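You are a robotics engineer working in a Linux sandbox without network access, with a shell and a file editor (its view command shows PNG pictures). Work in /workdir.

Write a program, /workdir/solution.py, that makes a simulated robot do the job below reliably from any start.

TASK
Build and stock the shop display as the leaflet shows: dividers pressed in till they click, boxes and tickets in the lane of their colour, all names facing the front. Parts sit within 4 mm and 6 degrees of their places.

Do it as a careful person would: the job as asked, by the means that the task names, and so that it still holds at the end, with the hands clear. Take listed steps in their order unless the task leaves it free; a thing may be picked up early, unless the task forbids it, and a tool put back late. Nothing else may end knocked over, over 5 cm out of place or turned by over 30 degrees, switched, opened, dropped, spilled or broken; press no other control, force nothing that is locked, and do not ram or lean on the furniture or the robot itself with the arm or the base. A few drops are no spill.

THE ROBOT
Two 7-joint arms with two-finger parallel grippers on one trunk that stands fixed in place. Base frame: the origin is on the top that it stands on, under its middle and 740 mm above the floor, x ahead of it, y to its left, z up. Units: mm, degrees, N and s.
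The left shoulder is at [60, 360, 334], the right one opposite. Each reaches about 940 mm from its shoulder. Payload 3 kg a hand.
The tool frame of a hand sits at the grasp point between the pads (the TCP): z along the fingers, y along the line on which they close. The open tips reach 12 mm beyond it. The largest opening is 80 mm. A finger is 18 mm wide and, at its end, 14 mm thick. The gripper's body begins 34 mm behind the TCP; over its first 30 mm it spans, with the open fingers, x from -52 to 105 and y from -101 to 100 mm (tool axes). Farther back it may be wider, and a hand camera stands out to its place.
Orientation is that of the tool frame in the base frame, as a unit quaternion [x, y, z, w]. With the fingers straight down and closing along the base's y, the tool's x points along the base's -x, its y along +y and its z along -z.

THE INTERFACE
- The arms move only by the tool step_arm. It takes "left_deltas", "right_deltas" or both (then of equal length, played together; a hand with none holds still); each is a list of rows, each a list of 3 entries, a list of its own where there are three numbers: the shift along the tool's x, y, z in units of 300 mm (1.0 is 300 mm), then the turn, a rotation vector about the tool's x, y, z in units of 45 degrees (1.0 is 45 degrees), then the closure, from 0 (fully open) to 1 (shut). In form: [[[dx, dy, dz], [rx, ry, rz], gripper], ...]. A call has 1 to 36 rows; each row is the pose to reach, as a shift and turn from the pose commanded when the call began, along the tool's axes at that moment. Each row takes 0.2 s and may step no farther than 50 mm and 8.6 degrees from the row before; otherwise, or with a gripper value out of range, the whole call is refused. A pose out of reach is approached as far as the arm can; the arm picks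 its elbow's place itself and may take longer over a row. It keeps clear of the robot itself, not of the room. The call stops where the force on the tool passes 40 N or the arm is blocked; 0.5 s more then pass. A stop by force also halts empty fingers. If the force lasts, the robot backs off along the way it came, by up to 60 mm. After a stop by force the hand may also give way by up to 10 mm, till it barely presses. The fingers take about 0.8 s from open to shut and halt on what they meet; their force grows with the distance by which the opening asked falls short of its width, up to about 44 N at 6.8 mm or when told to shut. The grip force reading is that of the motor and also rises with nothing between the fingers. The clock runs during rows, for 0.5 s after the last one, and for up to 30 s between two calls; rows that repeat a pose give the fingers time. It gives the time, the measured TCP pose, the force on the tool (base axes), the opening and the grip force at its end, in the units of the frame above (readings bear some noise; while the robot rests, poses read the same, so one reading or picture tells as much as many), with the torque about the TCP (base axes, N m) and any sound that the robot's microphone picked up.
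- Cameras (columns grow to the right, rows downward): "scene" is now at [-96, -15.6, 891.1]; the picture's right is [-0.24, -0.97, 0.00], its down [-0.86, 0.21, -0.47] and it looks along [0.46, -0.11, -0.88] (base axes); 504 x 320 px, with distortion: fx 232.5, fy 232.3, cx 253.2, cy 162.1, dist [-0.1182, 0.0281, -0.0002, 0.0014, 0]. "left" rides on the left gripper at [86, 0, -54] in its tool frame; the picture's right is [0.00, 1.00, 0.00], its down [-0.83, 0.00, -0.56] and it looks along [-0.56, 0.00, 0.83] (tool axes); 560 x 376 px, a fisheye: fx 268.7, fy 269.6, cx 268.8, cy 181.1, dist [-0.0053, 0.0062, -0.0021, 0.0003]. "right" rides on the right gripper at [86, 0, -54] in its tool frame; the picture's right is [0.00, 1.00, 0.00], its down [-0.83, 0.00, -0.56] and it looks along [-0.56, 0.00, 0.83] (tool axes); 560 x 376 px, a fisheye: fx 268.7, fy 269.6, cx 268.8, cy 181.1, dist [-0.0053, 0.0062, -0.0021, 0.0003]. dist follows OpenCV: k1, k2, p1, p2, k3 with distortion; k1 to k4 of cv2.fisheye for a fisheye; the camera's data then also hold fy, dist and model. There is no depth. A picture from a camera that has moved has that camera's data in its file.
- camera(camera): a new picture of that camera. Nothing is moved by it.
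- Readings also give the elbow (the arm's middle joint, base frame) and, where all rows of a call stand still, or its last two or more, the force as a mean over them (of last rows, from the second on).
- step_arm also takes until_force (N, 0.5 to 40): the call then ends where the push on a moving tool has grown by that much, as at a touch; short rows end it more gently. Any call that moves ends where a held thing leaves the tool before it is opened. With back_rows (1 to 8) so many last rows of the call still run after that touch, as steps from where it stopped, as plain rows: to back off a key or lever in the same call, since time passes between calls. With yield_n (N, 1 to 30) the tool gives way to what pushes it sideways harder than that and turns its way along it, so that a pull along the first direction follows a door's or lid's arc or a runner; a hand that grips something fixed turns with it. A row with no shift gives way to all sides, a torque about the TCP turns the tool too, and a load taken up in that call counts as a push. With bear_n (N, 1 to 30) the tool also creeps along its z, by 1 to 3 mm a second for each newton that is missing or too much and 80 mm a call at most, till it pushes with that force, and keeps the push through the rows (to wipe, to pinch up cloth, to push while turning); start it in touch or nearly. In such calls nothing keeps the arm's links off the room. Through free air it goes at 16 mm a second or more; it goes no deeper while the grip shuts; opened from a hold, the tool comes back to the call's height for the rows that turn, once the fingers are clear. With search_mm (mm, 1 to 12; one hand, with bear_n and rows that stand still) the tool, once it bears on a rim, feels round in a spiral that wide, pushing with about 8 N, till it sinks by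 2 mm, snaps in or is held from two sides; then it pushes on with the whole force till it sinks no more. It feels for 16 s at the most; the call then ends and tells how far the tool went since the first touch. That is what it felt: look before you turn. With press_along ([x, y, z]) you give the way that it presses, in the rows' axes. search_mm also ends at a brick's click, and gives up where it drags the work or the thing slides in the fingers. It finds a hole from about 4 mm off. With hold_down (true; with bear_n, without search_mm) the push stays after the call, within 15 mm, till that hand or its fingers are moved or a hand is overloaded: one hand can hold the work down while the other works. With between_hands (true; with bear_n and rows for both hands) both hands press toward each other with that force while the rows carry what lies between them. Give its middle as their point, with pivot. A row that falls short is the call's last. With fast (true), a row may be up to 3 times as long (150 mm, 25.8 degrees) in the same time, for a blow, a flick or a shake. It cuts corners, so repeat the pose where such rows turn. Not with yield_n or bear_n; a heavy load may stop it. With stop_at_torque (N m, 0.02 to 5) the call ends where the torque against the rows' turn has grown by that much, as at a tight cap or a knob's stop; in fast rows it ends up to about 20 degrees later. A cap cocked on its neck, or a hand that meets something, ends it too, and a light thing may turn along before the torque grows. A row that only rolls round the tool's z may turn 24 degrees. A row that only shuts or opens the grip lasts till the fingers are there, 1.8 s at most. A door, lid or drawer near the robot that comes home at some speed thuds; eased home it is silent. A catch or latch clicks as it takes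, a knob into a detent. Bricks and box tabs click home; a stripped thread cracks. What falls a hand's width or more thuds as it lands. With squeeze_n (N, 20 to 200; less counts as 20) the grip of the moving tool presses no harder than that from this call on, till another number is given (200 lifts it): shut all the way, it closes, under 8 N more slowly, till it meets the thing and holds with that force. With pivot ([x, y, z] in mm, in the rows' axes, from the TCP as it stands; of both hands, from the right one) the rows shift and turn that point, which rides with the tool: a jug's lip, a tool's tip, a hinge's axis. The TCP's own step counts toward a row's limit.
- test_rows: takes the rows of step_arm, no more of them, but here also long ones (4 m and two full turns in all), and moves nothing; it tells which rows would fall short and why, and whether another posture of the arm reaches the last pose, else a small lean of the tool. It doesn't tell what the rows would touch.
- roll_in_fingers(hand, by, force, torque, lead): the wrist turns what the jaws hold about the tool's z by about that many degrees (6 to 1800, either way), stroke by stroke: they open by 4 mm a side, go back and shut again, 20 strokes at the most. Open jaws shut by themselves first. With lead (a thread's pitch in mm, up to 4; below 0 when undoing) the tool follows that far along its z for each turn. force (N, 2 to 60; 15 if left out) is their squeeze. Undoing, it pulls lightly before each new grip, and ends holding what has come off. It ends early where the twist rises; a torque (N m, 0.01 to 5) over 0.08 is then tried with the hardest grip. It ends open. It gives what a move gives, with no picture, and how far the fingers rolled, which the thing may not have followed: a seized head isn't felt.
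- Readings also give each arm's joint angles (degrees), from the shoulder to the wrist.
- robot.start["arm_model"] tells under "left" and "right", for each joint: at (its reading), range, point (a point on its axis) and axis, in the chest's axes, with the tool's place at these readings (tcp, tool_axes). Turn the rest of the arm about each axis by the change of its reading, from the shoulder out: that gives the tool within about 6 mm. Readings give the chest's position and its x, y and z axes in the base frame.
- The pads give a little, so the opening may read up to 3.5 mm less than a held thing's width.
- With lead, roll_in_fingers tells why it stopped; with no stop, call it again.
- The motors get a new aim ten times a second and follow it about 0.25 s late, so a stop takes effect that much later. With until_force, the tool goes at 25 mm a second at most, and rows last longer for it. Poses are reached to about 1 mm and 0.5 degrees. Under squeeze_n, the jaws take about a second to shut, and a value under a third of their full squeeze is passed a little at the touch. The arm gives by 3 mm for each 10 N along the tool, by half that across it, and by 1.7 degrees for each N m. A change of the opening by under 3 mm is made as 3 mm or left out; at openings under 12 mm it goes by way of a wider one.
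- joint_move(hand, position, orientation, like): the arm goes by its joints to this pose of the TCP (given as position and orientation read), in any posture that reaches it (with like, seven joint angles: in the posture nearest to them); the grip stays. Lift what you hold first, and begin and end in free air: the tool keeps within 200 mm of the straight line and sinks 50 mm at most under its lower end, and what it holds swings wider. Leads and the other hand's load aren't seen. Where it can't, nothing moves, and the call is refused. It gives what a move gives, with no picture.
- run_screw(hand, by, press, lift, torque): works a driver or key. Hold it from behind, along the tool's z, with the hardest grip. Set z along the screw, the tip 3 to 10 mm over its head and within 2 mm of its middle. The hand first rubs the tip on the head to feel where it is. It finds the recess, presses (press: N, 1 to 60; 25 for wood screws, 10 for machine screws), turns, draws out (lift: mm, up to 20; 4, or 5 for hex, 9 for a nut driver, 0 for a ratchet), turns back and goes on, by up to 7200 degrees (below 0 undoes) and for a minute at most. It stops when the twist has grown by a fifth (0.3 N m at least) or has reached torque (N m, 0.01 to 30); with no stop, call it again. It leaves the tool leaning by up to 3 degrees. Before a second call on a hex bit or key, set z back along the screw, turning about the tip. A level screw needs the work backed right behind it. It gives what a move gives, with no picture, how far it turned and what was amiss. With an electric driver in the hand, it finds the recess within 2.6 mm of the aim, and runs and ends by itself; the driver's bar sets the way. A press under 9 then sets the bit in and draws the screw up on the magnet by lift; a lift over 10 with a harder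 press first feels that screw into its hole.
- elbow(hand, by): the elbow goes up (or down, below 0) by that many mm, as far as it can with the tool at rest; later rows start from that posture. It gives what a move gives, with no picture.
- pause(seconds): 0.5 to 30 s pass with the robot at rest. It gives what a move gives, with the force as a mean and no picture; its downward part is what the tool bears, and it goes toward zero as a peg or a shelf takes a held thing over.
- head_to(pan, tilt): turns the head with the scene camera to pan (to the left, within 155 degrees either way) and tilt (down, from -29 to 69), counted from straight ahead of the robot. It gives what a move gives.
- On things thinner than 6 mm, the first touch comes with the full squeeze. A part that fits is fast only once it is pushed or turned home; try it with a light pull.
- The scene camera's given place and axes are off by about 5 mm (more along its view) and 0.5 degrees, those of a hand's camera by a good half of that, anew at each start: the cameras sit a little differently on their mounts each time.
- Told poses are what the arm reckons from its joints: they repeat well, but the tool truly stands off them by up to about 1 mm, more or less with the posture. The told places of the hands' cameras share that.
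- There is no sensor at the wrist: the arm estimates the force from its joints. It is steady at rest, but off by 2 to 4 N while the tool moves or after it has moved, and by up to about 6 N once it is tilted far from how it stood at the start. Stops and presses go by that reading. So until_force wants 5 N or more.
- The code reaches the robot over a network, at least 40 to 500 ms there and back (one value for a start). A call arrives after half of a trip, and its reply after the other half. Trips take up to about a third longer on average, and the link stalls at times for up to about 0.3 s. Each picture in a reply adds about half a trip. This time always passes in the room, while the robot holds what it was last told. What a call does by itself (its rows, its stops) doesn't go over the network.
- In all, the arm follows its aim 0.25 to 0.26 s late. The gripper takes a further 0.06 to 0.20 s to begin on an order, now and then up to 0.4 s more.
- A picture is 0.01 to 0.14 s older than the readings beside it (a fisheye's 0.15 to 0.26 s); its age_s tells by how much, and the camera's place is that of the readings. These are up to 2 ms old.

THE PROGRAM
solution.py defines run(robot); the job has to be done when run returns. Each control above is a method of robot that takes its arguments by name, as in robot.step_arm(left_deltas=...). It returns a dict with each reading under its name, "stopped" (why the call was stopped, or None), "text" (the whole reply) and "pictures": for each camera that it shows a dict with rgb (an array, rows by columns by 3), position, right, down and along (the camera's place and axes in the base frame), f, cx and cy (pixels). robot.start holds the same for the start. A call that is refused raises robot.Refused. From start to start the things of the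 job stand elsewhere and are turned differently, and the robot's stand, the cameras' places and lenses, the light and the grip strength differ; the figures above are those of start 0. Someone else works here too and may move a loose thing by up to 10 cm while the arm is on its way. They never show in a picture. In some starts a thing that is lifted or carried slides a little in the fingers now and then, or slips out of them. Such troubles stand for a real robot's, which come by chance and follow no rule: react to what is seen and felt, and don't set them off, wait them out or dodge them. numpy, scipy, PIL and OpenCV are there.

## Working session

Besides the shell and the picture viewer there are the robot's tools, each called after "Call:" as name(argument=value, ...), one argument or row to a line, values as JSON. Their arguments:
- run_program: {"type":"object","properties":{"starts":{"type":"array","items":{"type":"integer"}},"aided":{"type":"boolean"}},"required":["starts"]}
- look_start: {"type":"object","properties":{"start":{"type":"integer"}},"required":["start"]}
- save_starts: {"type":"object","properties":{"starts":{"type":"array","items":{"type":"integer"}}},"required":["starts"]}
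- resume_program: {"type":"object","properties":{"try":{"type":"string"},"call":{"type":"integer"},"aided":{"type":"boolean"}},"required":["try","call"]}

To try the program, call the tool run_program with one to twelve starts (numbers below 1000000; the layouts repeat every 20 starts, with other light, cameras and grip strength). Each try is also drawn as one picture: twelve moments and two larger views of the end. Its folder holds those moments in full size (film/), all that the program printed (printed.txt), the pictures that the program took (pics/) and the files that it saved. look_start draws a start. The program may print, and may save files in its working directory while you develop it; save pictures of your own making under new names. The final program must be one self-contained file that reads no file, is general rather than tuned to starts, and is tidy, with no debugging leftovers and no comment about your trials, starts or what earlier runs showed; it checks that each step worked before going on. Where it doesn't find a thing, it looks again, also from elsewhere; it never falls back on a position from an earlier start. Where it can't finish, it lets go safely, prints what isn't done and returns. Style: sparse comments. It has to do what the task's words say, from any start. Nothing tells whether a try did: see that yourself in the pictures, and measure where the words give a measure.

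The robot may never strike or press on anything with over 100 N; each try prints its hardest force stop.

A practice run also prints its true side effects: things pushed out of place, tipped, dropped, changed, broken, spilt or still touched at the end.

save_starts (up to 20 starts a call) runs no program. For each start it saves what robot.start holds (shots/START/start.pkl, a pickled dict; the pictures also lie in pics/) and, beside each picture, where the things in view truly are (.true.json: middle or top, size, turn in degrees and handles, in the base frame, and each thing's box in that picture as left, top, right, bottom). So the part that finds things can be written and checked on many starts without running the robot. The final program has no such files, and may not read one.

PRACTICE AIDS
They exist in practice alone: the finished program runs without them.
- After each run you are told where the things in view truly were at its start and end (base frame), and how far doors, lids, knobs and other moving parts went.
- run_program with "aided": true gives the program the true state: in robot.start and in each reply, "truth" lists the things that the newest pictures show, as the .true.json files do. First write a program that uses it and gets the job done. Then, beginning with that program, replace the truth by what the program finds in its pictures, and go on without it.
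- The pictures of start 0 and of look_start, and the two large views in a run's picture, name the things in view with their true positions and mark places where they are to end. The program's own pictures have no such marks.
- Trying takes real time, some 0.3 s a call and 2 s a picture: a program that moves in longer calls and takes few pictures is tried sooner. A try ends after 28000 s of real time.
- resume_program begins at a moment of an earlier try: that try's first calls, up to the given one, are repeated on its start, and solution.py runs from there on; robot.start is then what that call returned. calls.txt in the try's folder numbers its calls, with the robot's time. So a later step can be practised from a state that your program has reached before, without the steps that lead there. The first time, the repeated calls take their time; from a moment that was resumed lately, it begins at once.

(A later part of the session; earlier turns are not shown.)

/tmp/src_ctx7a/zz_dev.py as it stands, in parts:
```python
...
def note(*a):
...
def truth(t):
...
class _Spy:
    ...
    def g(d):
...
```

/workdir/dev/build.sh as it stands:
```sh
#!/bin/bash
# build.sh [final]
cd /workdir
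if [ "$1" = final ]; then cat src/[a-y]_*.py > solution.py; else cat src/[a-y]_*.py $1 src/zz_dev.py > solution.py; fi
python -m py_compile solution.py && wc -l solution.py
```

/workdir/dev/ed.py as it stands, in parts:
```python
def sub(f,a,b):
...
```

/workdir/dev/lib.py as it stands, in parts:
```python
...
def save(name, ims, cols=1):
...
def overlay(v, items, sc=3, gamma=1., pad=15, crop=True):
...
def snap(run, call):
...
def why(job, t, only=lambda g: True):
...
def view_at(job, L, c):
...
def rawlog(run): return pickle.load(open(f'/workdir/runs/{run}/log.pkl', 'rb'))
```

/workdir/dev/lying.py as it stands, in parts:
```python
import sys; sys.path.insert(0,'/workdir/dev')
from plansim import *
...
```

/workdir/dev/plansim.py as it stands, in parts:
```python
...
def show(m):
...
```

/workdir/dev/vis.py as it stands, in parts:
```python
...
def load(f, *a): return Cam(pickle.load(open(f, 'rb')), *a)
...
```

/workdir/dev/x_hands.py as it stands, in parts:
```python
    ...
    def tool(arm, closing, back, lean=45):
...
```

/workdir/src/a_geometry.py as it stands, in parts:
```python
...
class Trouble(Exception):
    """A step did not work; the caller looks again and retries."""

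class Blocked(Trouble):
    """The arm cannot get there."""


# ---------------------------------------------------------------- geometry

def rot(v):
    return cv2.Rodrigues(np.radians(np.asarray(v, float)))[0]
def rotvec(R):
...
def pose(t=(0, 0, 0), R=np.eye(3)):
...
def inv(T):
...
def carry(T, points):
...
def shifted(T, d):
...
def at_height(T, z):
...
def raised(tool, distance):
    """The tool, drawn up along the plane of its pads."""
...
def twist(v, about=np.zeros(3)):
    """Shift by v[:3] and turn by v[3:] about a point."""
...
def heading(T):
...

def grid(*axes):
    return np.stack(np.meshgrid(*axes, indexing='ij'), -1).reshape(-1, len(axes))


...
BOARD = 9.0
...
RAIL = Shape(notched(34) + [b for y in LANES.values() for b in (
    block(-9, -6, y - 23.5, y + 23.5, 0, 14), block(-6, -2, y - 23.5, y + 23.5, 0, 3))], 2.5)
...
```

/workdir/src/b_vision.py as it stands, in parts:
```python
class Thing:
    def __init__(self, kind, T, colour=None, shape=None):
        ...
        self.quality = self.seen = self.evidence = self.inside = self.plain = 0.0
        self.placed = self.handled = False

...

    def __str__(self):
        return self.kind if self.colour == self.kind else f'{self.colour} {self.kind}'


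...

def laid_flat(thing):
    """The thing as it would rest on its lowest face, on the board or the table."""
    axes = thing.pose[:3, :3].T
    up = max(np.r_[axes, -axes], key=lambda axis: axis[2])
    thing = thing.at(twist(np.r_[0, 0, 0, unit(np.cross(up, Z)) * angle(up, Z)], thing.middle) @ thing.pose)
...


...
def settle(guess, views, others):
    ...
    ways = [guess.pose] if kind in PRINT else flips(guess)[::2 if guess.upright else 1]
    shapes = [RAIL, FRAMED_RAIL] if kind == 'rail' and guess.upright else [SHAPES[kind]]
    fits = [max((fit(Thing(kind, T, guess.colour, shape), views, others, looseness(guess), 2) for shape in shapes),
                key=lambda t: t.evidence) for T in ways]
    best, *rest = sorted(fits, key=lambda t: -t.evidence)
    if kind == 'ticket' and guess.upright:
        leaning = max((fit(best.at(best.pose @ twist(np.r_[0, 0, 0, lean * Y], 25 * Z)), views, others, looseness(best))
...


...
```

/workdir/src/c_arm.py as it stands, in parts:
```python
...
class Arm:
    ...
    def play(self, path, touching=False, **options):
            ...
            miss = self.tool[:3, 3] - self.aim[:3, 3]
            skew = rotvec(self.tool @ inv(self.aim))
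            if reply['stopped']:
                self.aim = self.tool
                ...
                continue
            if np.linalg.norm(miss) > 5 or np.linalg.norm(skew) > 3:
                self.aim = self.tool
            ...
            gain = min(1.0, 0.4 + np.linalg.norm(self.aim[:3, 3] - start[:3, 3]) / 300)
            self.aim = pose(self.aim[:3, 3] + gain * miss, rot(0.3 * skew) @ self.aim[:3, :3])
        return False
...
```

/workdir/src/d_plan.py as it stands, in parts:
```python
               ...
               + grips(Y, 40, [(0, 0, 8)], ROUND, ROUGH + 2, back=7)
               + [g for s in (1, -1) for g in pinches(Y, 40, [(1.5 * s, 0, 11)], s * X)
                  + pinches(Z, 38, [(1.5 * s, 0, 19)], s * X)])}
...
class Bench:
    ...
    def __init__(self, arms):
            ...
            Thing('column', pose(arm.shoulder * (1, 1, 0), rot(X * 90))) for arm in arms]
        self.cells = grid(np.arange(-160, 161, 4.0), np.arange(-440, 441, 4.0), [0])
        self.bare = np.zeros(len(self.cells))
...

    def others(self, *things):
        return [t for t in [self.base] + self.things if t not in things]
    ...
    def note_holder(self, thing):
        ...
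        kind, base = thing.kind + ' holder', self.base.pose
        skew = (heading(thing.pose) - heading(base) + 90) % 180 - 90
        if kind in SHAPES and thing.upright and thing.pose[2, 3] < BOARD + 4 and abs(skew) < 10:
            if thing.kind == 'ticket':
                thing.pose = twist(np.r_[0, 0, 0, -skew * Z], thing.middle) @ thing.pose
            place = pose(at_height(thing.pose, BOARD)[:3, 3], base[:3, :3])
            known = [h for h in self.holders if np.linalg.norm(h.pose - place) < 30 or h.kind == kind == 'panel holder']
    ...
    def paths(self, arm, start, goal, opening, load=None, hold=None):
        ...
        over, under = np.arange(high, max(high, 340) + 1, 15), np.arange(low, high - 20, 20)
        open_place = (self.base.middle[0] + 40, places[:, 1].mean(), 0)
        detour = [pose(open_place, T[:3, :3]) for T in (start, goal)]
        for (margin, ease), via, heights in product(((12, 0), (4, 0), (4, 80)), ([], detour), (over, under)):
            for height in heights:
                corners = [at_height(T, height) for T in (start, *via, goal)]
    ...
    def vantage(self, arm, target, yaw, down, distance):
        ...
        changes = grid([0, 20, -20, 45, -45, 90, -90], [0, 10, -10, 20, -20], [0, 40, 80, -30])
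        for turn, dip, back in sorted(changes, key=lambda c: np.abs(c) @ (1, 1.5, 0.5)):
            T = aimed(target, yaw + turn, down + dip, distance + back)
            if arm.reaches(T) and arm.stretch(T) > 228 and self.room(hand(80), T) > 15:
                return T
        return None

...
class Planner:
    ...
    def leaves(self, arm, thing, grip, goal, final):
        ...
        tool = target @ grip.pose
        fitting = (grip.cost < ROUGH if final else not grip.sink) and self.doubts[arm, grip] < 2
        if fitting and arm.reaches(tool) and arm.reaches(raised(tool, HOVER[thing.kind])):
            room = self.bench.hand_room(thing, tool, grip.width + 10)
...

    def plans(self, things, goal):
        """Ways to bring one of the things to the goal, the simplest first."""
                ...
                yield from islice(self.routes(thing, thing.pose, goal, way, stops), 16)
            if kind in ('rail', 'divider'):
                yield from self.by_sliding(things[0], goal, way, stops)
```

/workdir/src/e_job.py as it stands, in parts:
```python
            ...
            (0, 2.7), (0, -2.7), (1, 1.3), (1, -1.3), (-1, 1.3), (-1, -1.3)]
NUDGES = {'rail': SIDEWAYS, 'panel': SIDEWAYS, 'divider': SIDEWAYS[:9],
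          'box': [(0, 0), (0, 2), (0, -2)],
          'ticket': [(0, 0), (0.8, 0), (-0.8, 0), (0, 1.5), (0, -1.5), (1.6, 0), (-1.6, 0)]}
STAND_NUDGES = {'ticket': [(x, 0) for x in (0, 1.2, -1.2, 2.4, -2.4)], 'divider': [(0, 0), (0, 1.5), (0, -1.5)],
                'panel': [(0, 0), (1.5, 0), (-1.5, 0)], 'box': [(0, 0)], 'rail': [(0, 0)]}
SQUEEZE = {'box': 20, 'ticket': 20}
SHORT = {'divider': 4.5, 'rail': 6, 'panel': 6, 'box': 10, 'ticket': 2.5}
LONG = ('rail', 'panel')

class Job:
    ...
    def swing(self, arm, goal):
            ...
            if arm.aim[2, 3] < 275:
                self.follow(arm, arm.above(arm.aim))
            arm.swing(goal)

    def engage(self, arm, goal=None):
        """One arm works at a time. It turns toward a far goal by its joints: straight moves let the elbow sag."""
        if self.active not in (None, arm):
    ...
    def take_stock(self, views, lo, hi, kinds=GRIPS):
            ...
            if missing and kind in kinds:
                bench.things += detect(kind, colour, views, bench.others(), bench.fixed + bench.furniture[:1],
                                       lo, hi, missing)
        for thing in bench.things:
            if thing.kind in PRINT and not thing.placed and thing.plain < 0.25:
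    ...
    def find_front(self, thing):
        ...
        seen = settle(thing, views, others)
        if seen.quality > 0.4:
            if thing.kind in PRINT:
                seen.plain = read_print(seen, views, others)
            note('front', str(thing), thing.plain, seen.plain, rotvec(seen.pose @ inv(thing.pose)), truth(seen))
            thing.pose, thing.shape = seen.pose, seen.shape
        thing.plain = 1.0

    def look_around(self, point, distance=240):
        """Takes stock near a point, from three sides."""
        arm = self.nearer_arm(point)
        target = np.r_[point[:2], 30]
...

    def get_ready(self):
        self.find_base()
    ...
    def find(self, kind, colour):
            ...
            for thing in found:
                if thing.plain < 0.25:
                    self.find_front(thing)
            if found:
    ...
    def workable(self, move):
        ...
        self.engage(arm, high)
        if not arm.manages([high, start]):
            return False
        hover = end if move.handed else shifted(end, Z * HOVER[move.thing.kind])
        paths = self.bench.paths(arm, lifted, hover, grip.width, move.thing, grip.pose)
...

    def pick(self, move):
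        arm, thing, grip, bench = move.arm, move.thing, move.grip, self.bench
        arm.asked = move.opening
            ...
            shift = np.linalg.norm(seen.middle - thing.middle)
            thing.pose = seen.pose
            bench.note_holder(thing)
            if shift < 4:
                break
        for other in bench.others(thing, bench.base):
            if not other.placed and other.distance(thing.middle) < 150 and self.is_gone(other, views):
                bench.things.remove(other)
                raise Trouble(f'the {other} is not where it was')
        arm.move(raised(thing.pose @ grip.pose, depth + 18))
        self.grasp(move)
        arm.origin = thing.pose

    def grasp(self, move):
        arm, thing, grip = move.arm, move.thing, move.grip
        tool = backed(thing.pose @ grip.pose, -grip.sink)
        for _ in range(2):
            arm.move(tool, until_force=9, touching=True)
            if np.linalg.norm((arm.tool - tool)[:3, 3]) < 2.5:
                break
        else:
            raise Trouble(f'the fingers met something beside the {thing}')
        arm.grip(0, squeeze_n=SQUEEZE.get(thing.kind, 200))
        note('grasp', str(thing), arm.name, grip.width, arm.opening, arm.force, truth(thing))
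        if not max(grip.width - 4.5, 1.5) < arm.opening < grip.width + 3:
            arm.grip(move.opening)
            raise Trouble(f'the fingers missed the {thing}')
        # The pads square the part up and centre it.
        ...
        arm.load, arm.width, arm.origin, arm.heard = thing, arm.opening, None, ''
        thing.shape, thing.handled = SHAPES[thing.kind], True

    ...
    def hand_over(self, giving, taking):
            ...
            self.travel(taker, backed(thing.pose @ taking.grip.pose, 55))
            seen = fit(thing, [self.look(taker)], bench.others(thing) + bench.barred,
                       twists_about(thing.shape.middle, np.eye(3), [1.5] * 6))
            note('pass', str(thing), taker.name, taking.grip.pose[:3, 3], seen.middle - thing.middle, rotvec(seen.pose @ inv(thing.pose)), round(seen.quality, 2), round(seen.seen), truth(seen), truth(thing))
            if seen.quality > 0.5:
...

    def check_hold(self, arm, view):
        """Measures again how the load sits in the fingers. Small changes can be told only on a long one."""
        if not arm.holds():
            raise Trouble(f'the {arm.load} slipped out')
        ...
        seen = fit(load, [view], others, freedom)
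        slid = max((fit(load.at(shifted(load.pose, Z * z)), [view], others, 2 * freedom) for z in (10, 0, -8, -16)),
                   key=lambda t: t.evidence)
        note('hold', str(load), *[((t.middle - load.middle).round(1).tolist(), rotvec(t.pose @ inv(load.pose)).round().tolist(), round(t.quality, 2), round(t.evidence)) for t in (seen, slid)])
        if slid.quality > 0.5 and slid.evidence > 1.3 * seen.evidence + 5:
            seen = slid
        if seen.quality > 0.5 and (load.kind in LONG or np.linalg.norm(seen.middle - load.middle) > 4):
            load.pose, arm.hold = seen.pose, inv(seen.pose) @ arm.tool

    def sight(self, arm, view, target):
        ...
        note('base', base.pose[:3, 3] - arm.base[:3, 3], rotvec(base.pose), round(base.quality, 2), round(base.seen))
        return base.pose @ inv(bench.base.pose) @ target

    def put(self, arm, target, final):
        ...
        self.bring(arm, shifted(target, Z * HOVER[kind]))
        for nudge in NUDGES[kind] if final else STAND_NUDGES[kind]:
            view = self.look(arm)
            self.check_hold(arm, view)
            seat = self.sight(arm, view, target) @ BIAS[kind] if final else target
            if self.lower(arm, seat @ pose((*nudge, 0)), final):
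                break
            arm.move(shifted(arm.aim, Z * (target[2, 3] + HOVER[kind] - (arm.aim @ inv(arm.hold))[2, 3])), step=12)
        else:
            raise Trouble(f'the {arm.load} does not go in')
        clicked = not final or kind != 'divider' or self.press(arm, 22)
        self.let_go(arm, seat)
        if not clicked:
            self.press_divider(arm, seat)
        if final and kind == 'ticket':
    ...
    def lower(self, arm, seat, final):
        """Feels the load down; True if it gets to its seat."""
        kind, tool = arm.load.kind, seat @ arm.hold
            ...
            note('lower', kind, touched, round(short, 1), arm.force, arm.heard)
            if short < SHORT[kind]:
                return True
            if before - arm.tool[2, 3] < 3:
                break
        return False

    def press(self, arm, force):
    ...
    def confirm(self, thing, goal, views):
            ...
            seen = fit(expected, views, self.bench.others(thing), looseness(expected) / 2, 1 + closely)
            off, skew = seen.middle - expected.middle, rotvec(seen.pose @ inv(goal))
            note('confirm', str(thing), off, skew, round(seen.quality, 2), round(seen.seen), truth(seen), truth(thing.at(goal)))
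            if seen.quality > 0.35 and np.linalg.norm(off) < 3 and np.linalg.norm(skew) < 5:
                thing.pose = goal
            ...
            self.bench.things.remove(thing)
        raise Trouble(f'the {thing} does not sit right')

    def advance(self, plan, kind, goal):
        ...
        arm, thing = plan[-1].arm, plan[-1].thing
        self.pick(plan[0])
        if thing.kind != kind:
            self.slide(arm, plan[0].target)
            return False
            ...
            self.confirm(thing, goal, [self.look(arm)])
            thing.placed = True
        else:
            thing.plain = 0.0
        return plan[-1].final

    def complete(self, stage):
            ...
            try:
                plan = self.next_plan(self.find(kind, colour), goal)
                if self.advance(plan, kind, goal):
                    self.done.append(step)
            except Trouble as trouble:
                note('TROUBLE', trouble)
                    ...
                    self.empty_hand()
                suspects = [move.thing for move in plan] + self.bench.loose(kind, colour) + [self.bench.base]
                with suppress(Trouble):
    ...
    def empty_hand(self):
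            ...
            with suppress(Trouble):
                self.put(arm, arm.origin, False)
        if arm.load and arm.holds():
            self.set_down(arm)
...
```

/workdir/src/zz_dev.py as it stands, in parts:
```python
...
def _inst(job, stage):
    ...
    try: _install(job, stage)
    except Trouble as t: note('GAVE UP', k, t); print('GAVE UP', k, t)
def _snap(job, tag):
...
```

View /tmp/a.png

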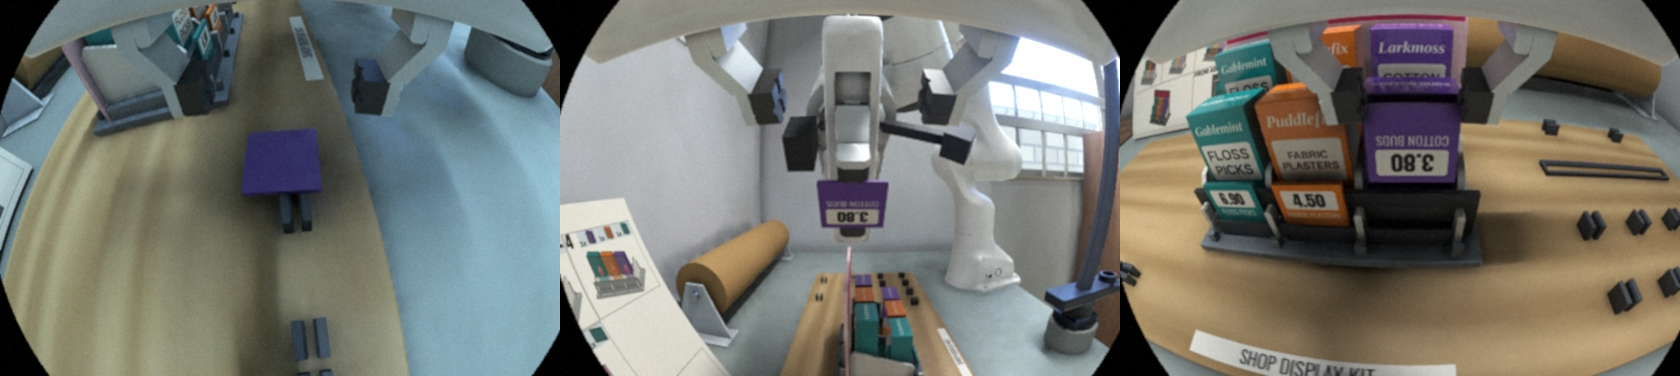

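```bash
cd /workdir && rm -rf /tmp/src_ctx8a && cp -r src /tmp/src_ctx8a && cat dev/ed.py && cat > /tmp/e.py <<'E'
import sys; sys.path.insert(0,'/workdir/dev')
from ed import sub
# ---- geometry / vision
sub('A','''class Blocked(Trouble):
    """The arm cannot get there."""
''','''class Blocked(Trouble):
    """The arm cannot get there."""


class Misfit(Trouble):
    """A part does not fit where the base is thought to be."""
''')
sub('B','self.placed = self.handled = False','self.placed = self.handled = self.studied = False')
sub('B','''def laid_flat(thing):
    """The thing as it would rest on its lowest face, on the board or the table."""
    axes = thing.pose[:3, :3].T
''','''def laid_flat(thing, broad=False):
    """The thing as it would rest on its lowest face, or on a broad one, on the board or the table."""
    axes = thing.pose[:3, :3].T[[np.argmin(thing.shape.hi - thing.shape.lo)] if broad else ...]
''')
sub('B','''    shapes = [RAIL, FRAMED_RAIL] if kind == 'rail' and guess.upright else [SHAPES[kind]]
    fits = [max((fit(Thing(kind, T, guess.colour, shape), views, others, looseness(guess), 2) for shape in shapes),
                key=lambda t: t.evidence) for T in ways]
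    best, *rest = sorted(fits, key=lambda t: -t.evidence)
''','''    fits = [fit(Thing(kind, T, guess.colour), views, others, looseness(guess), 2) for T in ways]
    if kind == 'rail' and guess.upright:
        framed = (fit(Thing(kind, T, shape=FRAMED_RAIL), views, others, looseness(guess), 2) for T in ways)
        fits = [b if b.evidence > a.evidence and abs(skew(b.pose, others[0].pose)) < 2 else a
                for a, b in zip(fits, framed)]
    best, *rest = sorted(fits, key=lambda t: -t.evidence)
''')
sub('A','''def grid(*axes):''','''def skew(T, frame):
    """How far T is from standing square to the frame, whichever way round."""
    return (heading(T) - heading(frame) + 90) % 180 - 90


def grid(*axes):''')
sub('C','''            skew = rotvec(self.tool @ inv(self.aim))
''','''            lean = rotvec(self.tool @ inv(self.aim))
''')
sub('C','np.linalg.norm(skew) > 3','np.linalg.norm(lean) > 3')
sub('C','rot(0.3 * skew)','rot(0.3 * lean)')
# ---- planning
sub('D','''        skew = (heading(thing.pose) - heading(base) + 90) % 180 - 90
        if kind in SHAPES and thing.upright and thing.pose[2, 3] < BOARD + 4 and abs(skew) < 10:
            if thing.kind == 'ticket':
                thing.pose = twist(np.r_[0, 0, 0, -skew * Z], thing.middle) @ thing.pose
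''','''        if kind in SHAPES and thing.upright and thing.pose[2, 3] < BOARD + 4 and abs(skew(thing.pose, base)) < 10:
            if thing.kind == 'ticket':
                thing.pose = twist(np.r_[0, 0, 0, -skew(thing.pose, base) * Z], thing.middle) @ thing.pose
''')
sub('D','''pinches(Y, 40, [(1.5 * s, 0, 11)], s * X)''','''pinches(Y, 40, [(1.5 * s, 0, 19), (1.5 * s, 0, 11)], s * X)''')
sub('D','''        open_place = (self.base.middle[0] + 40, places[:, 1].mean(), 0)
        detour = [pose(open_place, T[:3, :3]) for T in (start, goal)]
        for (margin, ease), via, heights in product(((12, 0), (4, 0), (4, 80)), ([], detour), (over, under)):
''','''        detours = [[pose((self.base.middle[0] + 40, y, 0), T[:3, :3]) for T, y in zip((start, goal), ys)]
                   for ys in ((), [places[:, 1].mean()] * 2, places[:, 1])]
        for (margin, ease), via, heights in product(((12, 0), (4, 0), (4, 80)), detours, (over, under)):
''')
sub('D','''        for turn, dip, back in sorted(changes, key=lambda c: np.abs(c) @ (1, 1.5, 0.5)):
            T = aimed(target, yaw + turn, down + dip, distance + back)
            if arm.reaches(T) and arm.stretch(T) > 228 and self.room(hand(80), T) > 15:
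                return T
''','''        screens = [t for t in self.things if t.kind == 'panel' and t.distance(target) > 10]
        for turn, dip, back in sorted(changes, key=lambda c: np.abs(c) @ (1, 1.5, 0.5)):
            T = aimed(target, yaw + turn, down + dip, distance + back)
            sight = np.linspace(target, (T @ MOUNT)[:3, 3], 60)
            if (arm.reaches(T) and arm.stretch(T) > 228 and self.room(hand(80), T) > 15
                    and (distance > 200 or all(t.distance(sight).min() > 3 for t in screens))):
                return T
''')
sub('D','''        self.cells = grid(''','''        self.phantoms = []
        self.cells = grid(''')
sub('D','''    def others(self, *things):''','''    def move_base(self, change):
        for thing in [self.base] + [t for t in self.things if t.placed]:
            thing.pose = change @ thing.pose

    def others(self, *things):''')
sub('D','''        fitting = (grip.cost < ROUGH if final else not grip.sink) and self.doubts[arm, grip] < 2
        if fitting and''','''        blind = thing.kind == 'ticket' and thing.plain < 0.25 and grip.pose[0, 0] > 0
        fitting = (grip.cost < ROUGH and not blind if final else not grip.sink) and self.doubts[arm, grip] < 2
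        if fitting and''')
sub('D','''    def plans(self, things, goal):''','''    def by_dragging(self, thing, goal):
        """Drags under the shut fingertips that leave the thing lying where it can be taken better, best first."""
        bench, options = self.bench, []
        for bearing, length in grid(range(0, 360, 30), (35, 70, 105)):
            way = rot(Z * bearing) @ X * length
            if all(bench.room(thing.shape, shifted(thing.pose, way * t + 4 * Z), [thing]) > 2
                   for t in np.linspace(0.15, 1, 8)):
                beginnings = self.beginnings(thing, laid_flat(thing.at(shifted(thing.pose, way)), True).pose, True)
                options.append((length / 50 - len(beginnings) - 20 * any(self.passing(beginnings, goal, True)), way))
        top = np.r_[thing.middle[:2], thing.heights[1] + 12]
        for _, way in sorted(options, key=lambda option: option[0]):
            for arm, yaw in product(self.arms, range(0, 360, 30)):
                tools = [pose(top + t * way, hand_turn(yaw)) for t in (0, 0.5, 1)]
                if all(arm.reaches(T) and bench.hand_room(thing, T, 0) > 1.5 for T in tools):
                    point, closing, approach = (inv(thing.pose) @ tools[0])[:3, [3, 1, 2]].T
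                    yield [Move(arm, thing, Grip(point, closing, approach, 0, 0), 20, 0, thing.pose,
                                shifted(thing.pose, way))]

    def plans(self, things, goal):''')
sub('D','''            if kind in ('rail', 'divider'):
                yield from self.by_sliding(things[0], goal, way, stops)''','''            if kind != 'panel':
                yield from self.by_sliding(things[0], goal, way, stops)
        for thing in things:
            if not thing.upright:
                yield from islice(self.by_dragging(thing, goal), 40)''')
# ---- job
sub('J','''NUDGES = {'rail': SIDEWAYS, 'panel': SIDEWAYS, 'divider': SIDEWAYS[:9],
          'box': [(0, 0), (0, 2), (0, -2)],''','''NUDGES = {'rail': SIDEWAYS, 'panel': SIDEWAYS[:1] + SIDEWAYS, 'divider': SIDEWAYS[:9],
          'box': [(0, 0), (0, 0), (0, 2), (0, -2)],''')
sub('J',"""'panel': [(0, 0), (1.5, 0), (-1.5, 0)], 'box'""","""'panel': [(0, 0), (0, 0), (1.5, 0), (-1.5, 0)], 'box'""")
sub('J',"""SHORT = {'divider': 4.5, 'rail': 6, 'panel': 6, 'box': 10, 'ticket': 2.5}""",
"""# A part that stops less than this above its seat is in: on a stand, and in the display.
SHORT = {'divider': (9, 4.5), 'rail': (25, 9), 'panel': (9, 8), 'box': (25, 15), 'ticket': (7, 2.5)}""")
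sub('J','''                self.follow(arm, arm.above(arm.aim))
            arm.swing(goal)''','''                try:
                    self.follow(arm, arm.above(arm.aim))
                except Blocked:
                    self.follow(arm, arm.outward(at_height(arm.aim, 300)))
            arm.swing(goal)''')
sub('J','''                bench.things += detect(kind, colour, views, bench.others(), bench.fixed + bench.furniture[:1],
                                       lo, hi, missing)
''','''                found = detect(kind, colour, views, bench.others(), bench.fixed + bench.furniture[:1], lo, hi, missing)
                bench.things += [t for t in found if t.quality > 0.7
                                 or all(np.linalg.norm(t.middle - place) > 15 for place in bench.phantoms)]
''')
sub('J','''        if seen.quality > 0.4:
            if thing.kind in PRINT:
                seen.plain = read_print(seen, views, others)
            note('front', str(thing), thing.plain, seen.plain, rotvec(seen.pose @ inv(thing.pose)), truth(seen))
            thing.pose, thing.shape = seen.pose, seen.shape
        thing.plain = 1.0
''','''        if thing.kind in PRINT:
            seen.plain = read_print(seen, views, others)
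        note('front', str(thing), thing.plain, seen.plain, seen.quality, rotvec(seen.pose @ inv(thing.pose)), truth(seen))
        if seen.plain < min(thing.plain, 0.25):
            seen = fit(thing, views, others, looseness(thing), 2)
        if seen.quality > 0.4:
            thing.pose, thing.shape, thing.plain = seen.pose, seen.shape, max(seen.plain, thing.plain)
        thing.studied = True
''')
sub('J','''    def get_ready(self):''','''    def track_base(self, arm):
        """Finds the base again, in case it has been pushed."""
        bench = self.bench
        views = self.tour(arm, [(bench.base.middle, -arm.side * yaw, 60, 200) for yaw in (0, 90, 180)])
        base = fit(bench.base.at(arm.base), views, bench.things, [6, 6, 0.01, 0.01, 0.01, 3], 3)
        note('track', base.pose[:3, 3] - arm.base[:3, 3], rotvec(base.pose @ inv(arm.base)), base.quality, base.seen)
        if base.quality > 0.55:
            change = base.pose @ inv(arm.base)
            bench.move_base(change)
            for each in self.arms:
                each.base = change @ each.base

    def get_ready(self):''')
sub('J','''                if thing.plain < 0.25:
                    self.find_front(thing)''','''                if not thing.studied and (thing.plain < 0.25 or thing.handled):
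                    self.find_front(thing)''')
sub('J','''        if not arm.manages([high, start]):
            return False
''','''        if not grip.width:
            return arm.manages([high, start, end])
        if not arm.manages([high, start]):
            return False
''')
sub('J','''    def pick(self, move):
        arm, thing''','''    def approach(self, move):
        """Brings the hand over a thing, and checks that it and its neighbours are where they were."""
        arm, thing''')
sub('J','''        arm.move(raised(thing.pose @ grip.pose, depth + 18))
        self.grasp(move)
        arm.origin = thing.pose
''','''        arm.move(raised(thing.pose @ grip.pose, depth + 18))

    def drag(self, move):
        arm, thing = move.arm, move.thing
        way = (move.target - move.start)[:3, 3]
        arm.grip(0)
        arm.move(at_height(arm.aim, thing.heights[0] + 8), until_force=7, touching=True)
        note('drag', str(thing), way, arm.tool[:3, 3], arm.force, truth(thing))
        arm.move(shifted(arm.aim, way), step=5, bear_n=9, touching=True)
        arm.aim = arm.tool
        arm.move(arm.outward(raised(arm.aim, 60)), step=15, touching=True)
        thing.pose = laid_flat(thing.at(shifted(thing.pose, way)), True).pose
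        note('dragged', arm.tool[:3, 3], truth(thing))
        self.look_around(thing.middle, 190)
''')
sub('J','''            arm.grip(move.opening)
            raise''','''            if arm.opening < 1.5 and thing.quality < 0.7 and not thing.handled:
                self.bench.things.remove(thing)
                self.bench.phantoms.append(thing.middle)
            arm.grip(move.opening)
            raise''')
sub('J','thing.shape, thing.handled = SHAPES[thing.kind], True','thing.shape, thing.handled, thing.studied = SHAPES[thing.kind], True, False')
sub('J','''            seen = fit(thing, [self.look(taker)], bench.others(thing) + bench.barred,
                       twists_about(thing.shape.middle, np.eye(3), [1.5] * 6))
''','''            views, others = [self.look(taker)], bench.others(thing) + bench.barred
            seen = fit(thing, views, others, twists_about(thing.shape.middle, np.eye(3), [1.5] * 6))
''')
sub('J','''                thing.pose = seen.pose
            taker.move(''','''                thing.pose = seen.pose
                if thing.kind == 'ticket' and thing.plain < 0.25:
                    thing.plain = read_print(seen, views, others)
                    turn = inv(thing.pose) @ seen.pose
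                    if not np.allclose(turn, np.eye(4)):
                        giver.hold, giver.origin = inv(turn) @ giver.hold, giver.origin @ turn
                        raise Trouble(f'the {thing} is the other way round')
            taker.move(''')
sub('J','''    def check_hold(self, arm, view):
        """Measures again how the load sits in the fingers. Small changes can be told only on a long one."""
''','''    def check_hold(self, arm, view, short):
        """Measures how a long load sits in the fingers, and whether one that stopped short had only slid down."""
''')
sub('J','''        slid = max((fit(load.at(shifted(load.pose, Z * z)), [view], others, 2 * freedom) for z in (10, 0, -8, -16)),
                   key=lambda t: t.evidence)
''','''        slid = fit(load.at(shifted(load.pose, -Z * short)), [view], others, freedom)
''')
sub('J','''        if slid.quality > 0.5 and slid.evidence > 1.3 * seen.evidence + 5:
            seen = slid
        if seen.quality > 0.5 and (load.kind in LONG or np.linalg.norm(seen.middle - load.middle) > 4):
            load.pose, arm.hold = seen.pose, inv(seen.pose) @ arm.tool
''','''        if 0 < short < 26 and load.kind in DEEP and slid.quality > max(seen.quality + 0.15, 0.6):
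            load.pose = slid.pose
        elif load.kind in LONG and seen.quality > 0.5:
            load.pose = seen.pose
        arm.hold = inv(load.pose) @ arm.tool
''')
sub('J',"LONG = ('rail', 'panel')","LONG, DEEP = ('rail', 'panel'), ('divider', 'box', 'panel')")
sub('J','''        return base.pose @ inv(bench.base.pose) @ target
''','''        if base.seen > 120 and base.quality < 0.3:
            raise Misfit('the base has moved')
        return base.pose @ inv(bench.base.pose) @ target
''')
sub('J','''        for nudge in NUDGES[kind] if final else STAND_NUDGES[kind]:
            view = self.look(arm)
            self.check_hold(arm, view)
            seat = self.sight(arm, view, target) @ BIAS[kind] if final else target
            if self.lower(arm, seat @ pose((*nudge, 0)), final):
                break
''','''        short, snapping = 0, final and kind == 'divider'
        for nudge in NUDGES[kind] if final else STAND_NUDGES[kind]:
            view = self.look(arm)
            self.check_hold(arm, view, short)
            seat = self.sight(arm, view, target) @ BIAS[kind] if final else target
            short = self.lower(arm, seat @ pose((*nudge, 0)), final)
            clicked = snapping and short < 26 and self.press(arm, 22)
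            if clicked or short < SHORT[kind][final]:
                break
''')
sub('J','''            raise Trouble(f'the {arm.load} does not go in')
        clicked = not final or kind != 'divider' or self.press(arm, 22)
        self.let_go(arm, seat)
        if not clicked:
''','''            raise Misfit(f'the {arm.load} does not go in')
        self.let_go(arm, seat)
        if snapping and not clicked:
''')
sub('J','''"""Feels the load down; True if it gets to its seat."""''','''"""Feels the load down, and tells how far above its seat it stops."""''')
sub('J','''            if short < SHORT[kind]:
                return True
            if before - arm.tool[2, 3] < 3:
                break
        return False
''','''            if short < min(SHORT[kind][final], 6) or before - arm.tool[2, 3] < 3 or 'snap' in arm.heard:
                break
        return short
''')
sub('J','''            off, skew = seen.middle - expected.middle, rotvec(seen.pose @ inv(goal))
            note('confirm', str(thing), off, skew, round''','''            note('confirm', str(thing), seen.middle - expected.middle, rotvec(seen.pose @ inv(goal)), round''')
sub('J','''            if seen.quality > 0.35 and np.linalg.norm(off) < 3 and np.linalg.norm(skew) < 5:''','''            if seen.quality > 0.35 and seen.sits_at(goal, 3 + 0.5 * closely):''')
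sub('J',"raise Trouble(f'the {thing} does not sit right')","raise Misfit(f'the {thing} does not sit right')")
sub('B','''    def __str__(self):''','''    def sits_at(self, T, within):
        return (np.linalg.norm(self.middle - self.at(T).middle) < within
                and np.linalg.norm(rotvec(self.pose @ inv(T))) < 5)

    def __str__(self):''')
sub('J','''        self.pick(plan[0])
        if thing.kind != kind:
''','''        self.approach(plan[0])
        if not plan[0].grip.width:
            self.drag(plan[0])
            return False
        self.grasp(plan[0])
        plan[0].arm.origin = thing.pose
        if thing.kind != kind:
''')
sub('J','''            thing.placed = True
        else:
            thing.plain = 0.0
        return''','''            thing.placed = True
        return''')
sub('J','''                plan = self.next_plan(self.find(kind, colour), goal)
                if self.advance(plan, kind, goal):
                    self.done.append(step)
''','''                things = self.find(kind, colour)
                home = next((t for t in things if t.sits_at(goal, 3.5) and kind != 'divider'), None)
                if home:
                    home.placed = True
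                else:
                    plan = self.next_plan(things, goal)
                if home or self.advance(plan, kind, goal):
                    self.done.append(step)
''')
sub('J','''                suspects = [move''','''                if isinstance(trouble, Misfit):
                    with suppress(Trouble):
                        self.track_base(self.active)
                suspects = [move''')
sub('J','''                self.put(arm, arm.origin, False)
''','''                self.put(arm, arm.origin, False)
''')
sub('Z',"""    except Trouble as t: note('GAVE UP', k, t); print('GAVE UP', k, t)""","""    except Trouble as t: note('GAVE UP', k, t); raise""")
E
python /tmp/e.py && dev/build.sh && cat dev/plansim.py | head -60; cat dev/lying.py; cat /tmp/drops.py
```

```text
def sub(f,a,b):
    f={'A':'src/a_geometry.py','B':'src/b_vision.py','C':'src/c_arm.py','D':'src/d_plan.py','J':'src/e_job.py','Z':'src/zz_dev.py'}.get(f,f); f='/workdir/'+f
    s=open(f).read(); assert s.count(a)==1,(f,a,s.count(a)); open(f,'w').write(s.replace(a,b))
1909 solution.py
import sys,json; sys.path.insert(0,'/workdir/dev')
from lib import *
def show(m):
    a=m.arm; tilt=np.degrees(np.arctan2(m.grip.pose[:3,2]@m.grip.pose[:3,0]*0+m.grip.pose[2,0],-m.grip.pose[2,2]))
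    s=f"{a.name[0]}{tilt:+.0f}"
    if m.grip.sink: s+='P'
    if m.thing.kind=='box' and m.grip.width>30: s+='Y'
    if m.thing.kind=='rail': s+=f"y{m.grip.pose[1,3]:.0f}"
    if m.thing.kind=='ticket' and m.grip.drop and m.grip.pose[0,0]>0: s+='far'
    return s
def world(st):
  tr={}
  for c in ('scene','left','right'):
    for t in json.load(open(f'/workdir/shots/{st}/pics/000_{c}.true.json'))['things']: tr[t['name'],tuple(t['centre'])]=t
  r={'truth':list(tr.values())}
  job=restore('019_start6',0); b=job.bench; B=true_base(r); d=B[:3,3]-b.base.pose[:3,3]
  for t in [b.base]+b.holders+b.furniture: t.pose=shifted(t.pose,d)
  h=[x for x in b.holders if x.kind=='ticket holder'][0]; b.holders.append(h.at(shifted(h.pose,Y*78)))
  pan=[t for t in b.things if t.kind=='panel'][0]; pan.pose=shifted(pan.pose,d)
  b.things=[Thing(k,T,c) for k,c,S,T,t in truths(r) if k!='panel']+[pan]
  return job
if __name__=='__main__':
 for st in map(int,sys.argv[1:]):
  job=world(st); b=job.bench
  if len(b.things)<15: print('few',len(b.things))
  line=f'{st}:'; t0=time.time()
  for k,c,p in STEPS:
    goal=b.base.pose@pose(p); line+=' '+k[0]+':'
    for _ in range(5):
        th=sorted([t for t in b.things if (t.kind,t.colour)==(k,c) and not t.placed],key=lambda t:np.linalg.norm(t.middle-goal[:3,3]))
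        pl=next(job.planner.plans(th,goal),None) if th else None
        if not pl:
            line+='NONE'
            if th: th[0].pose=goal; th[0].placed=True
            break
        m=pl[0]
        if m.thing.kind!=k: line+=f'slide{(m.target-m.start)[1,3]:+.0f}>'; m.thing.pose=m.target; continue
        line+='>'.join(map(show,pl))+(f'@{m.target[2,3]:.0f}' if m.handed else ''); m.thing.pose=goal; m.thing.placed=True; break
  print(line,round(time.time()-t0),flush=True)
import sys; sys.path.insert(0,'/workdir/dev')
from plansim import *
def case(seed,kind):
    rng=np.random.default_rng(seed)
    st=int(rng.choice([0,1,6,7,8,15,16,19])); job=world(st); b=job.bench
    n=int(rng.choice([i for i,s in enumerate(STEPS) if s[0]==kind]))
    def near(k,c,g): return min([t for t in b.things if (t.kind,t.colour)==(k,c) and not t.placed],key=lambda t:np.linalg.norm(t.middle-g[:3,3]))
    for k,c,p in STEPS[:n]:
        g=b.base.pose@pose(p); t=near(k,c,g); t.pose=g; t.placed=True
    k,c,p=STEPS[n]; goal=b.base.pose@pose(p); t=near(k,c,goal)
    m=t.middle
    for _ in range(300):
        S={'box':[Y*90,-Y*90,Y*90,-Y*90,X*90,-X*90,X*180],'ticket':[Y*90,-Y*90],'divider':[X*90,-X*90],'rail':[Y*90,Y*-109.3],'panel':[Y*90,-Y*90]}[k]; s=S[rng.integers(len(S))]
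        R=rot(Z*(rng.uniform(0,360) if k not in('rail','panel') else rng.normal()*20))@rot(s); T=pose(np.r_[m[:2]+rng.normal(size=2)*40,0],R)@pose(-t.shape.middle)
        T=shifted(T,Z*(BOARD-t.at(T).heights[0]))
        rel=t.at(T).middle-b.base.pose[:3,3]
        if b.room(t.shape,shifted(T,Z*2),[t])>2.5 and abs(rel[0])<135 and abs(rel[1])<395: break
    t.pose=T
    return st,job,t,goal,s
if __name__=='__main__':
  for seed in range(int(sys.argv[2]),int(sys.argv[3])):
    st,job,t,goal,s=case(seed,sys.argv[1]); P=job.planner; b=job.bench
    t0=time.time(); pre=''
    if t.kind=='divider':
        for o,(k,c,p) in zip([o for o in b.things if o.kind=='divider' and o is not t and not o.placed],STEPS[3::-1]): b.things.remove(o)
    pl=next(P.plans([t],goal),None)
    if pl and pl[0].thing is not t:
        m=pl[0]; pre=f'slide{(m.target-m.start)[1,3]:+.0f}'; m.thing.pose=m.target; pl=next(P.plans([t],goal),None)
    print(seed,st,s,(t.middle-b.base.pose[:3,3]).round(),round(heading(t.pose)),pre,len(P.beginnings(t,t.pose,True)),'>'.join(m.thing.kind[0]+show(m)+(f'@{m.target[2,3]:.0f}' if m.handed else '') for m in pl) if pl else 'NONE',round(time.time()-t0),flush=True)
_DROPS = {'divider': 4, 'box': 6, 'ticket': 3}
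```

```bash
cd /workdir && cat >> dev/lib.py <<'E'
_restore0 = restore
def restore(run, k):
    job = _restore0(run, k)
    for t in job.bench.things: t.plain = max(t.plain, 0.0)
    return job
E
sed -i 's/b.things=\[Thing(k,T,c) for k,c,S,T,t in truths(r) if k!=.panel.\]+\[pan\]/&\n  for t in b.things: t.plain=1/' dev/plansim.py
sed -i "s/    if m.grip.sink: s+='P'/    if m.grip.sink: s+='P'\n    if not m.grip.width: s='DRAG'+a.name[0]+str((m.target-m.start)[:2,3].round())/" dev/plansim.py
cat > /tmp/v.py <<'E'
import sys; sys.path.insert(0,'/workdir/dev')
from plansim import *
for run,call,kind,colour,place in (('033_start82',178,'rail','rail',(-42,0,9)),('033_start83',547,'ticket','orange',(-45.7,0,13)),('033_start82',140,'rail','rail',(-42,0,9)),('027_start56',634,'ticket',None,(-45.7,0,13))):
    job=snap(run,call); b=job.bench; t0=time.time()
    ts=[t for t in b.things if t.kind==kind and not t.placed and (t.colour==colour or (colour is None and not t.upright))]
    if call==140:
        R=rot(Z*14)@rot(Y*90)@rot(Z*0); ts[0].pose=pose((466,-70,11),rot(-3*X)@R)@pose(-RAIL.middle)
    for _ in range(3):
        pl=next(job.planner.plans(ts,b.base.pose@pose(place)),None)
        print(run,ts[0].middle.round(),'>'.join(m.thing.kind[0]+show(m) for m in pl) if pl else None,round(time.time()-t0),flush=True)
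        if not pl or pl[0].grip.width: break
        ts[0].pose=laid_flat(ts[0].at(pl[0].target),True).pose
E
python /tmp/v.py & (timeout 500 python dev/lying.py ticket 0 16); wait
```

```text
0 16 [ 0. 90.  0.] [-64. 264.   2.] -127  4 tr-90P@255>tl-8 1
1 7 [ 0. 90.  0.] [-15. 216.   2.] -174  10 tr-90P@255>tl-8 2
2 16 [ -0. -90.  -0.] [-61. 168.   2.] -123  3 tr+0P@253>tl-14 2
033_start82 [ 498. -134.    5.] None 5
3 16 [ -0. -90.  -0.] [-127.  138.    2.] 155  2 tr+90P@257>tl-8 2
4 15 [ 0. 90.  0.] [-41. 267.   2.] 48  12 tr-90P@255>tl-8 1
5 15 [ 0. 90.  0.] [  8. 301.   2.] -112  12 tr-90P@255>tl-8 1
6 7 [ 0. 90.  0.] [-28. 259.   2.] -54  7 tr+180P@254>tl-30>tr-8>tl-8 6
033_start83 [187.  46.  29.] tDRAGr[-61.  35.] 10
033_start83 [127.  81.  11.] tr-90P>tl-8 11
7 19 [ -0. -90.  -0.] [-58. 228.   2.] -111  3 tr+0P@252>tl-30>tr-8 2
8 15 [ 0. 90.  0.] [-114.   87.    2.] 115  10 tr-90P@255>tl-8 2
033_start82 [466. -70.  11.] None 4
9 7 [ -0. -90.  -0.] [-12. 302.   2.] -97  7 tr-90P@154>tl-8 1
027_start56 [286. 174.  10.] tr-90P>tl-8 1
10 16 [ -0. -90.  -0.] [-62. 203.   2.] -178  6 tl-90P@203>tr+20far 2
11 1 [ -0. -90.  -0.] [-37. 176.   2.] -136  3 tr-90P@154>tl-8 1
12 8 [ -0. -90.  -0.] [-125.  127.    2.] 83  6 tr-90P@254>tl-8 1
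13 19 [ -0. -90.  -0.] [-50. 281.   2.] -12  6 tr-90P@154>tl-8 1
14 1 [ -0. -90.  -0.] [  6. 305.   2.] -154  5 tr-90P@154>tl-8 1
15 19 [ -0. -90.  -0.] [-37. 299.   2.] 127  4 tr+0P@203>tl-14 1
```

```bash
cd /workdir && cat > /tmp/v.py <<'E'
import sys; sys.path.insert(0,'/workdir/dev')
from plansim import *
job=snap('033_start82',178); b=job.bench; t=b.loose('rail','rail')[0]; goal=b.base.pose@pose((-42,0,9)); P=job.planner
print(t.pose.round(2), t.heights)
why(job,t,lambda g:g.sink and g.pose[2,1]>0)
for bearing in range(0,360,30):
    way=rot(Z*bearing)@X*70
    print(bearing,[round(b.room(t.shape,shifted(t.pose,way*k+4*Z),[t]),1) for k in (0.15,0.5,1)],end='; ')
print()
t.pose=pose((466,-70,11),rot(Z*5))@pose(R=t.pose[:3,:3])@pose(-RAIL.middle)
print(t.pose.round(2),t.heights)
why(job,t,lambda g:g.sink and g.pose[2,1]>0)
be=P.beginnings(t,t.pose,True); print([(m.arm.name,m.grip.pose[:3,3].round().tolist(),m.grip.pose[2,1]) for m in be])
print([(m.arm.name,m.grip.pose[:3,3].round().tolist(),show(m)) for m in P.endings(t,goal,True)])
print([x for x in rawlog('033_start82')[0][2]['truth'] if 'rail' in x['name']])
E
python /tmp/v.py
```

```text
[[   0.     -0.16    0.99  481.46]
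 [   0.      0.99    0.16 -136.61]
 [  -1.      0.      0.      1.83]
 [   0.      0.      0.      1.  ]] (np.float64(-0.20833636226506247), np.float64(10.874009912532973))
62 [-12.  54.  17.] w 34 lean 0 l ['furniture:-6', 'table:2']
64 [-12. -54.  17.] w 34 lean 0 lr ['furniture:-76', 'panel:-6', 'table:2']
66 [-12.  68.  17.] w 34 lean 0 l ['furniture:-3', 'table:2']
68 [-12. -68.  17.] w 34 lean 0 lr ['furniture:-78', 'panel:-8', 'table:2']
70 [-12.  42.  17.] w 34 lean 0 l ['furniture:-12', 'table:2']
72 [-12. -42.  17.] w 34 lean 0 lr ['furniture:-74', 'panel:-0', 'table:2']
74 [-12.  14.  17.] w 34 lean 0 lr ['furniture:-34', 'table:2']
76 [-12. -14.  17.] w 34 lean 0 lr ['furniture:-58', 'table:2']
78 [-12.   0.  17.] w 34 lean 0 lr ['furniture:-46', 'table:2']
0 [np.float64(-2.2), np.float64(-8.6), np.float64(-15.6)]; 30 [np.float64(-0.8), np.float64(-8.5), np.float64(-15.6)]; 60 [np.float64(3.1), np.float64(-8.3), np.float64(-8.9)]; 90 [np.float64(4.8), np.float64(4.8), np.float64(-8.8)]; 120 [np.float64(4.8), np.float64(4.8), np.float64(-3.6)]; 150 [np.float64(4.8), np.float64(-3.6), np.float64(-4.0)]; 180 [np.float64(4.8), np.float64(-3.8), np.float64(-4.0)]; 210 [np.float64(4.8), np.float64(-3.7), np.float64(-4.0)]; 240 [np.float64(4.8), np.float64(4.8), np.float64(-3.9)]; 270 [np.float64(4.8), np.float64(4.8), np.float64(4.8)]; 300 [np.float64(3.0), np.float64(-8.2), np.float64(-8.4)]; 330 [np.float64(-0.8), np.float64(-8.4), np.float64(-15.4)]; 
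[[  0.    -0.25   0.97 449.53]
 [  0.     0.97   0.25 -74.2 ]
 [ -1.     0.     0.     7.48]
 [  0.     0.     0.     1.  ]] (np.float64(5.442009776514036), np.float64(16.52435605131207))
62 [-12.  54.  17.] w 34 lean 0 l ['furniture:-23', 'board:-0', 'divider:2', 'divider:1']
64 [-12. -54.  17.] w 34 lean 0 lr ['furniture:-28', 'board:-0']
66 [-12.  68.  17.] w 34 lean 0 l ['furniture:-34', 'board:-0', 'base:-0', 'divider:-6']
68 [-12. -68.  17.] w 34 lean 0 lr ['furniture:-38', 'board:2']
70 [-12.  42.  17.] w 34 lean 0 l ['furniture:-15', 'board:-0', 'divider:2']
72 [-12. -42.  17.] w 34 lean 0 lr ['furniture:-18', 'board:-0']
74 [-12.  14.  17.] w 34 lean 0 l ['board:-0', 'divider:2']
76 [-12. -14.  17.] w 34 lean 0 lr ['board:-0']
78 [-12.   0.  17.] w 34 lean 0 l ['board:-0']
[]
[('left', [0.0, 9.0, 36.0], 'l+0y9'), ('left', [0.0, 9.0, 36.0], 'l+15y9'), ('left', [0.0, 0.0, 33.0], 'l+0y0'), ('right', [0.0, -9.0, 36.0], 'r+0y-9'), ('right', [0.0, -9.0, 36.0], 'r+15y-9'), ('right', [0.0, 0.0, 33.0], 'r+0y0')]
[{'name': 'front rail', 'centre': [466.0, -70.0, 11.0], 'size': [182.0, 11.0, 34.0], 'yaw': -76.0, 'tilt': 98, 'foot_top_z': [0.0, 22.0]}]
```

```bash
cd /workdir && cat > /tmp/v.py <<'E'
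import sys; sys.path.insert(0,'/workdir/dev')
from plansim import *
run='033_start82'; L=rawlog(run)
job=snap(run,140); b=job.bench; t=b.loose('rail','rail')[0]; goal=b.base.pose@pose((-42,0,9)); P=job.planner
views=[view_at(job,L,c) for c in (39,51,54,57,63)]
others=[o for o in b.others(t) if o.kind!='divider']
lo,hi=b.base.middle+(-170,-470,0),b.base.middle+(210,110,0)
for g in tumbled('rail','rail',views,others,b.fixed+b.furniture[:1],lo,hi,3):
    s=settle(g,views,others); print(g.middle.round(),s.middle.round(1),s.pose[2,:3],round(s.quality,2),round(s.evidence),s.plain)
best=None
for a in (-3,3):
    T=pose((466,-70,11),rot(Z*14)@rot(a*X)@rot(Y*98))@pose(-RAIL.middle)
    s=fit(Thing('rail',T),views,others,twists_about(RAIL.middle,np.eye(3),[1,1,1,2,2,2])); print(a,s.middle,s.pose[2,:3],s.quality,s.evidence,s.heights, b.furniture[1].distance(carry(s.pose,RAIL.at)).min())
    if best is None or s.evidence>best.evidence: best=s
t.pose=best.pose; np.save('/tmp/rail2.npy',t.pose)
save('/tmp/a.png',[overlay(v,[(RAIL,t.pose)],4,0.6) for v in views[:1]+views[-1:]],2)
why(job,t,lambda g:g.sink and g.pose[2,1]>0)
E
python /tmp/v.py
```

```text
[ 254. -331.  108.] [ 254.7 -327.7  109.2] [ 0.05 -0.97 -0.25] 0.21 -77 81.28965512653171
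[ 104. -301.   44.] [ 109.1 -289.    37.4] [0.13 0.29 0.95] 0.2 -112 114.96985627592764
[467. -72.   8.] [467.1 -71.7  11.9] [-0.99  0.02 -0.15] 0.68 253 0.3427070532693336
-3 [467.11 -71.6   11.86] [-0.99  0.02 -0.14] 0.6846347033673739 255.8147049260902 (np.float64(1.9353858843543925), np.float64(21.470248303557586)) 1.354907166928399
3 [467.08 -71.63  11.88] [-0.99  0.03 -0.14] 0.6738450618443671 249.88139226585358 (np.float64(1.6351746468623247), np.float64(21.772357283539105)) 1.5970102533872716
62 [-12.  54.  17.] w 34 lean 8 l ['furniture:-25']
64 [-12. -54.  17.] w 34 lean 8 lr ['furniture:-31', 'table:2']
66 [-12.  68.  17.] w 34 lean 8 l ['furniture:-35']
68 [-12. -68.  17.] w 34 lean 8 lr ['furniture:-43', 'table:2']
70 [-12.  42.  17.] w 34 lean 8 l ['furniture:-13']
72 [-12. -42.  17.] w 34 lean 8 lr ['furniture:-22']
74 [-12.  14.  17.] w 34 lean 8 l []
76 [-12. -14.  17.] w 34 lean 8 lr ['furniture:-11']
78 [-12.   0.  17.] w 34 lean 8 l ['furniture:-6']
```

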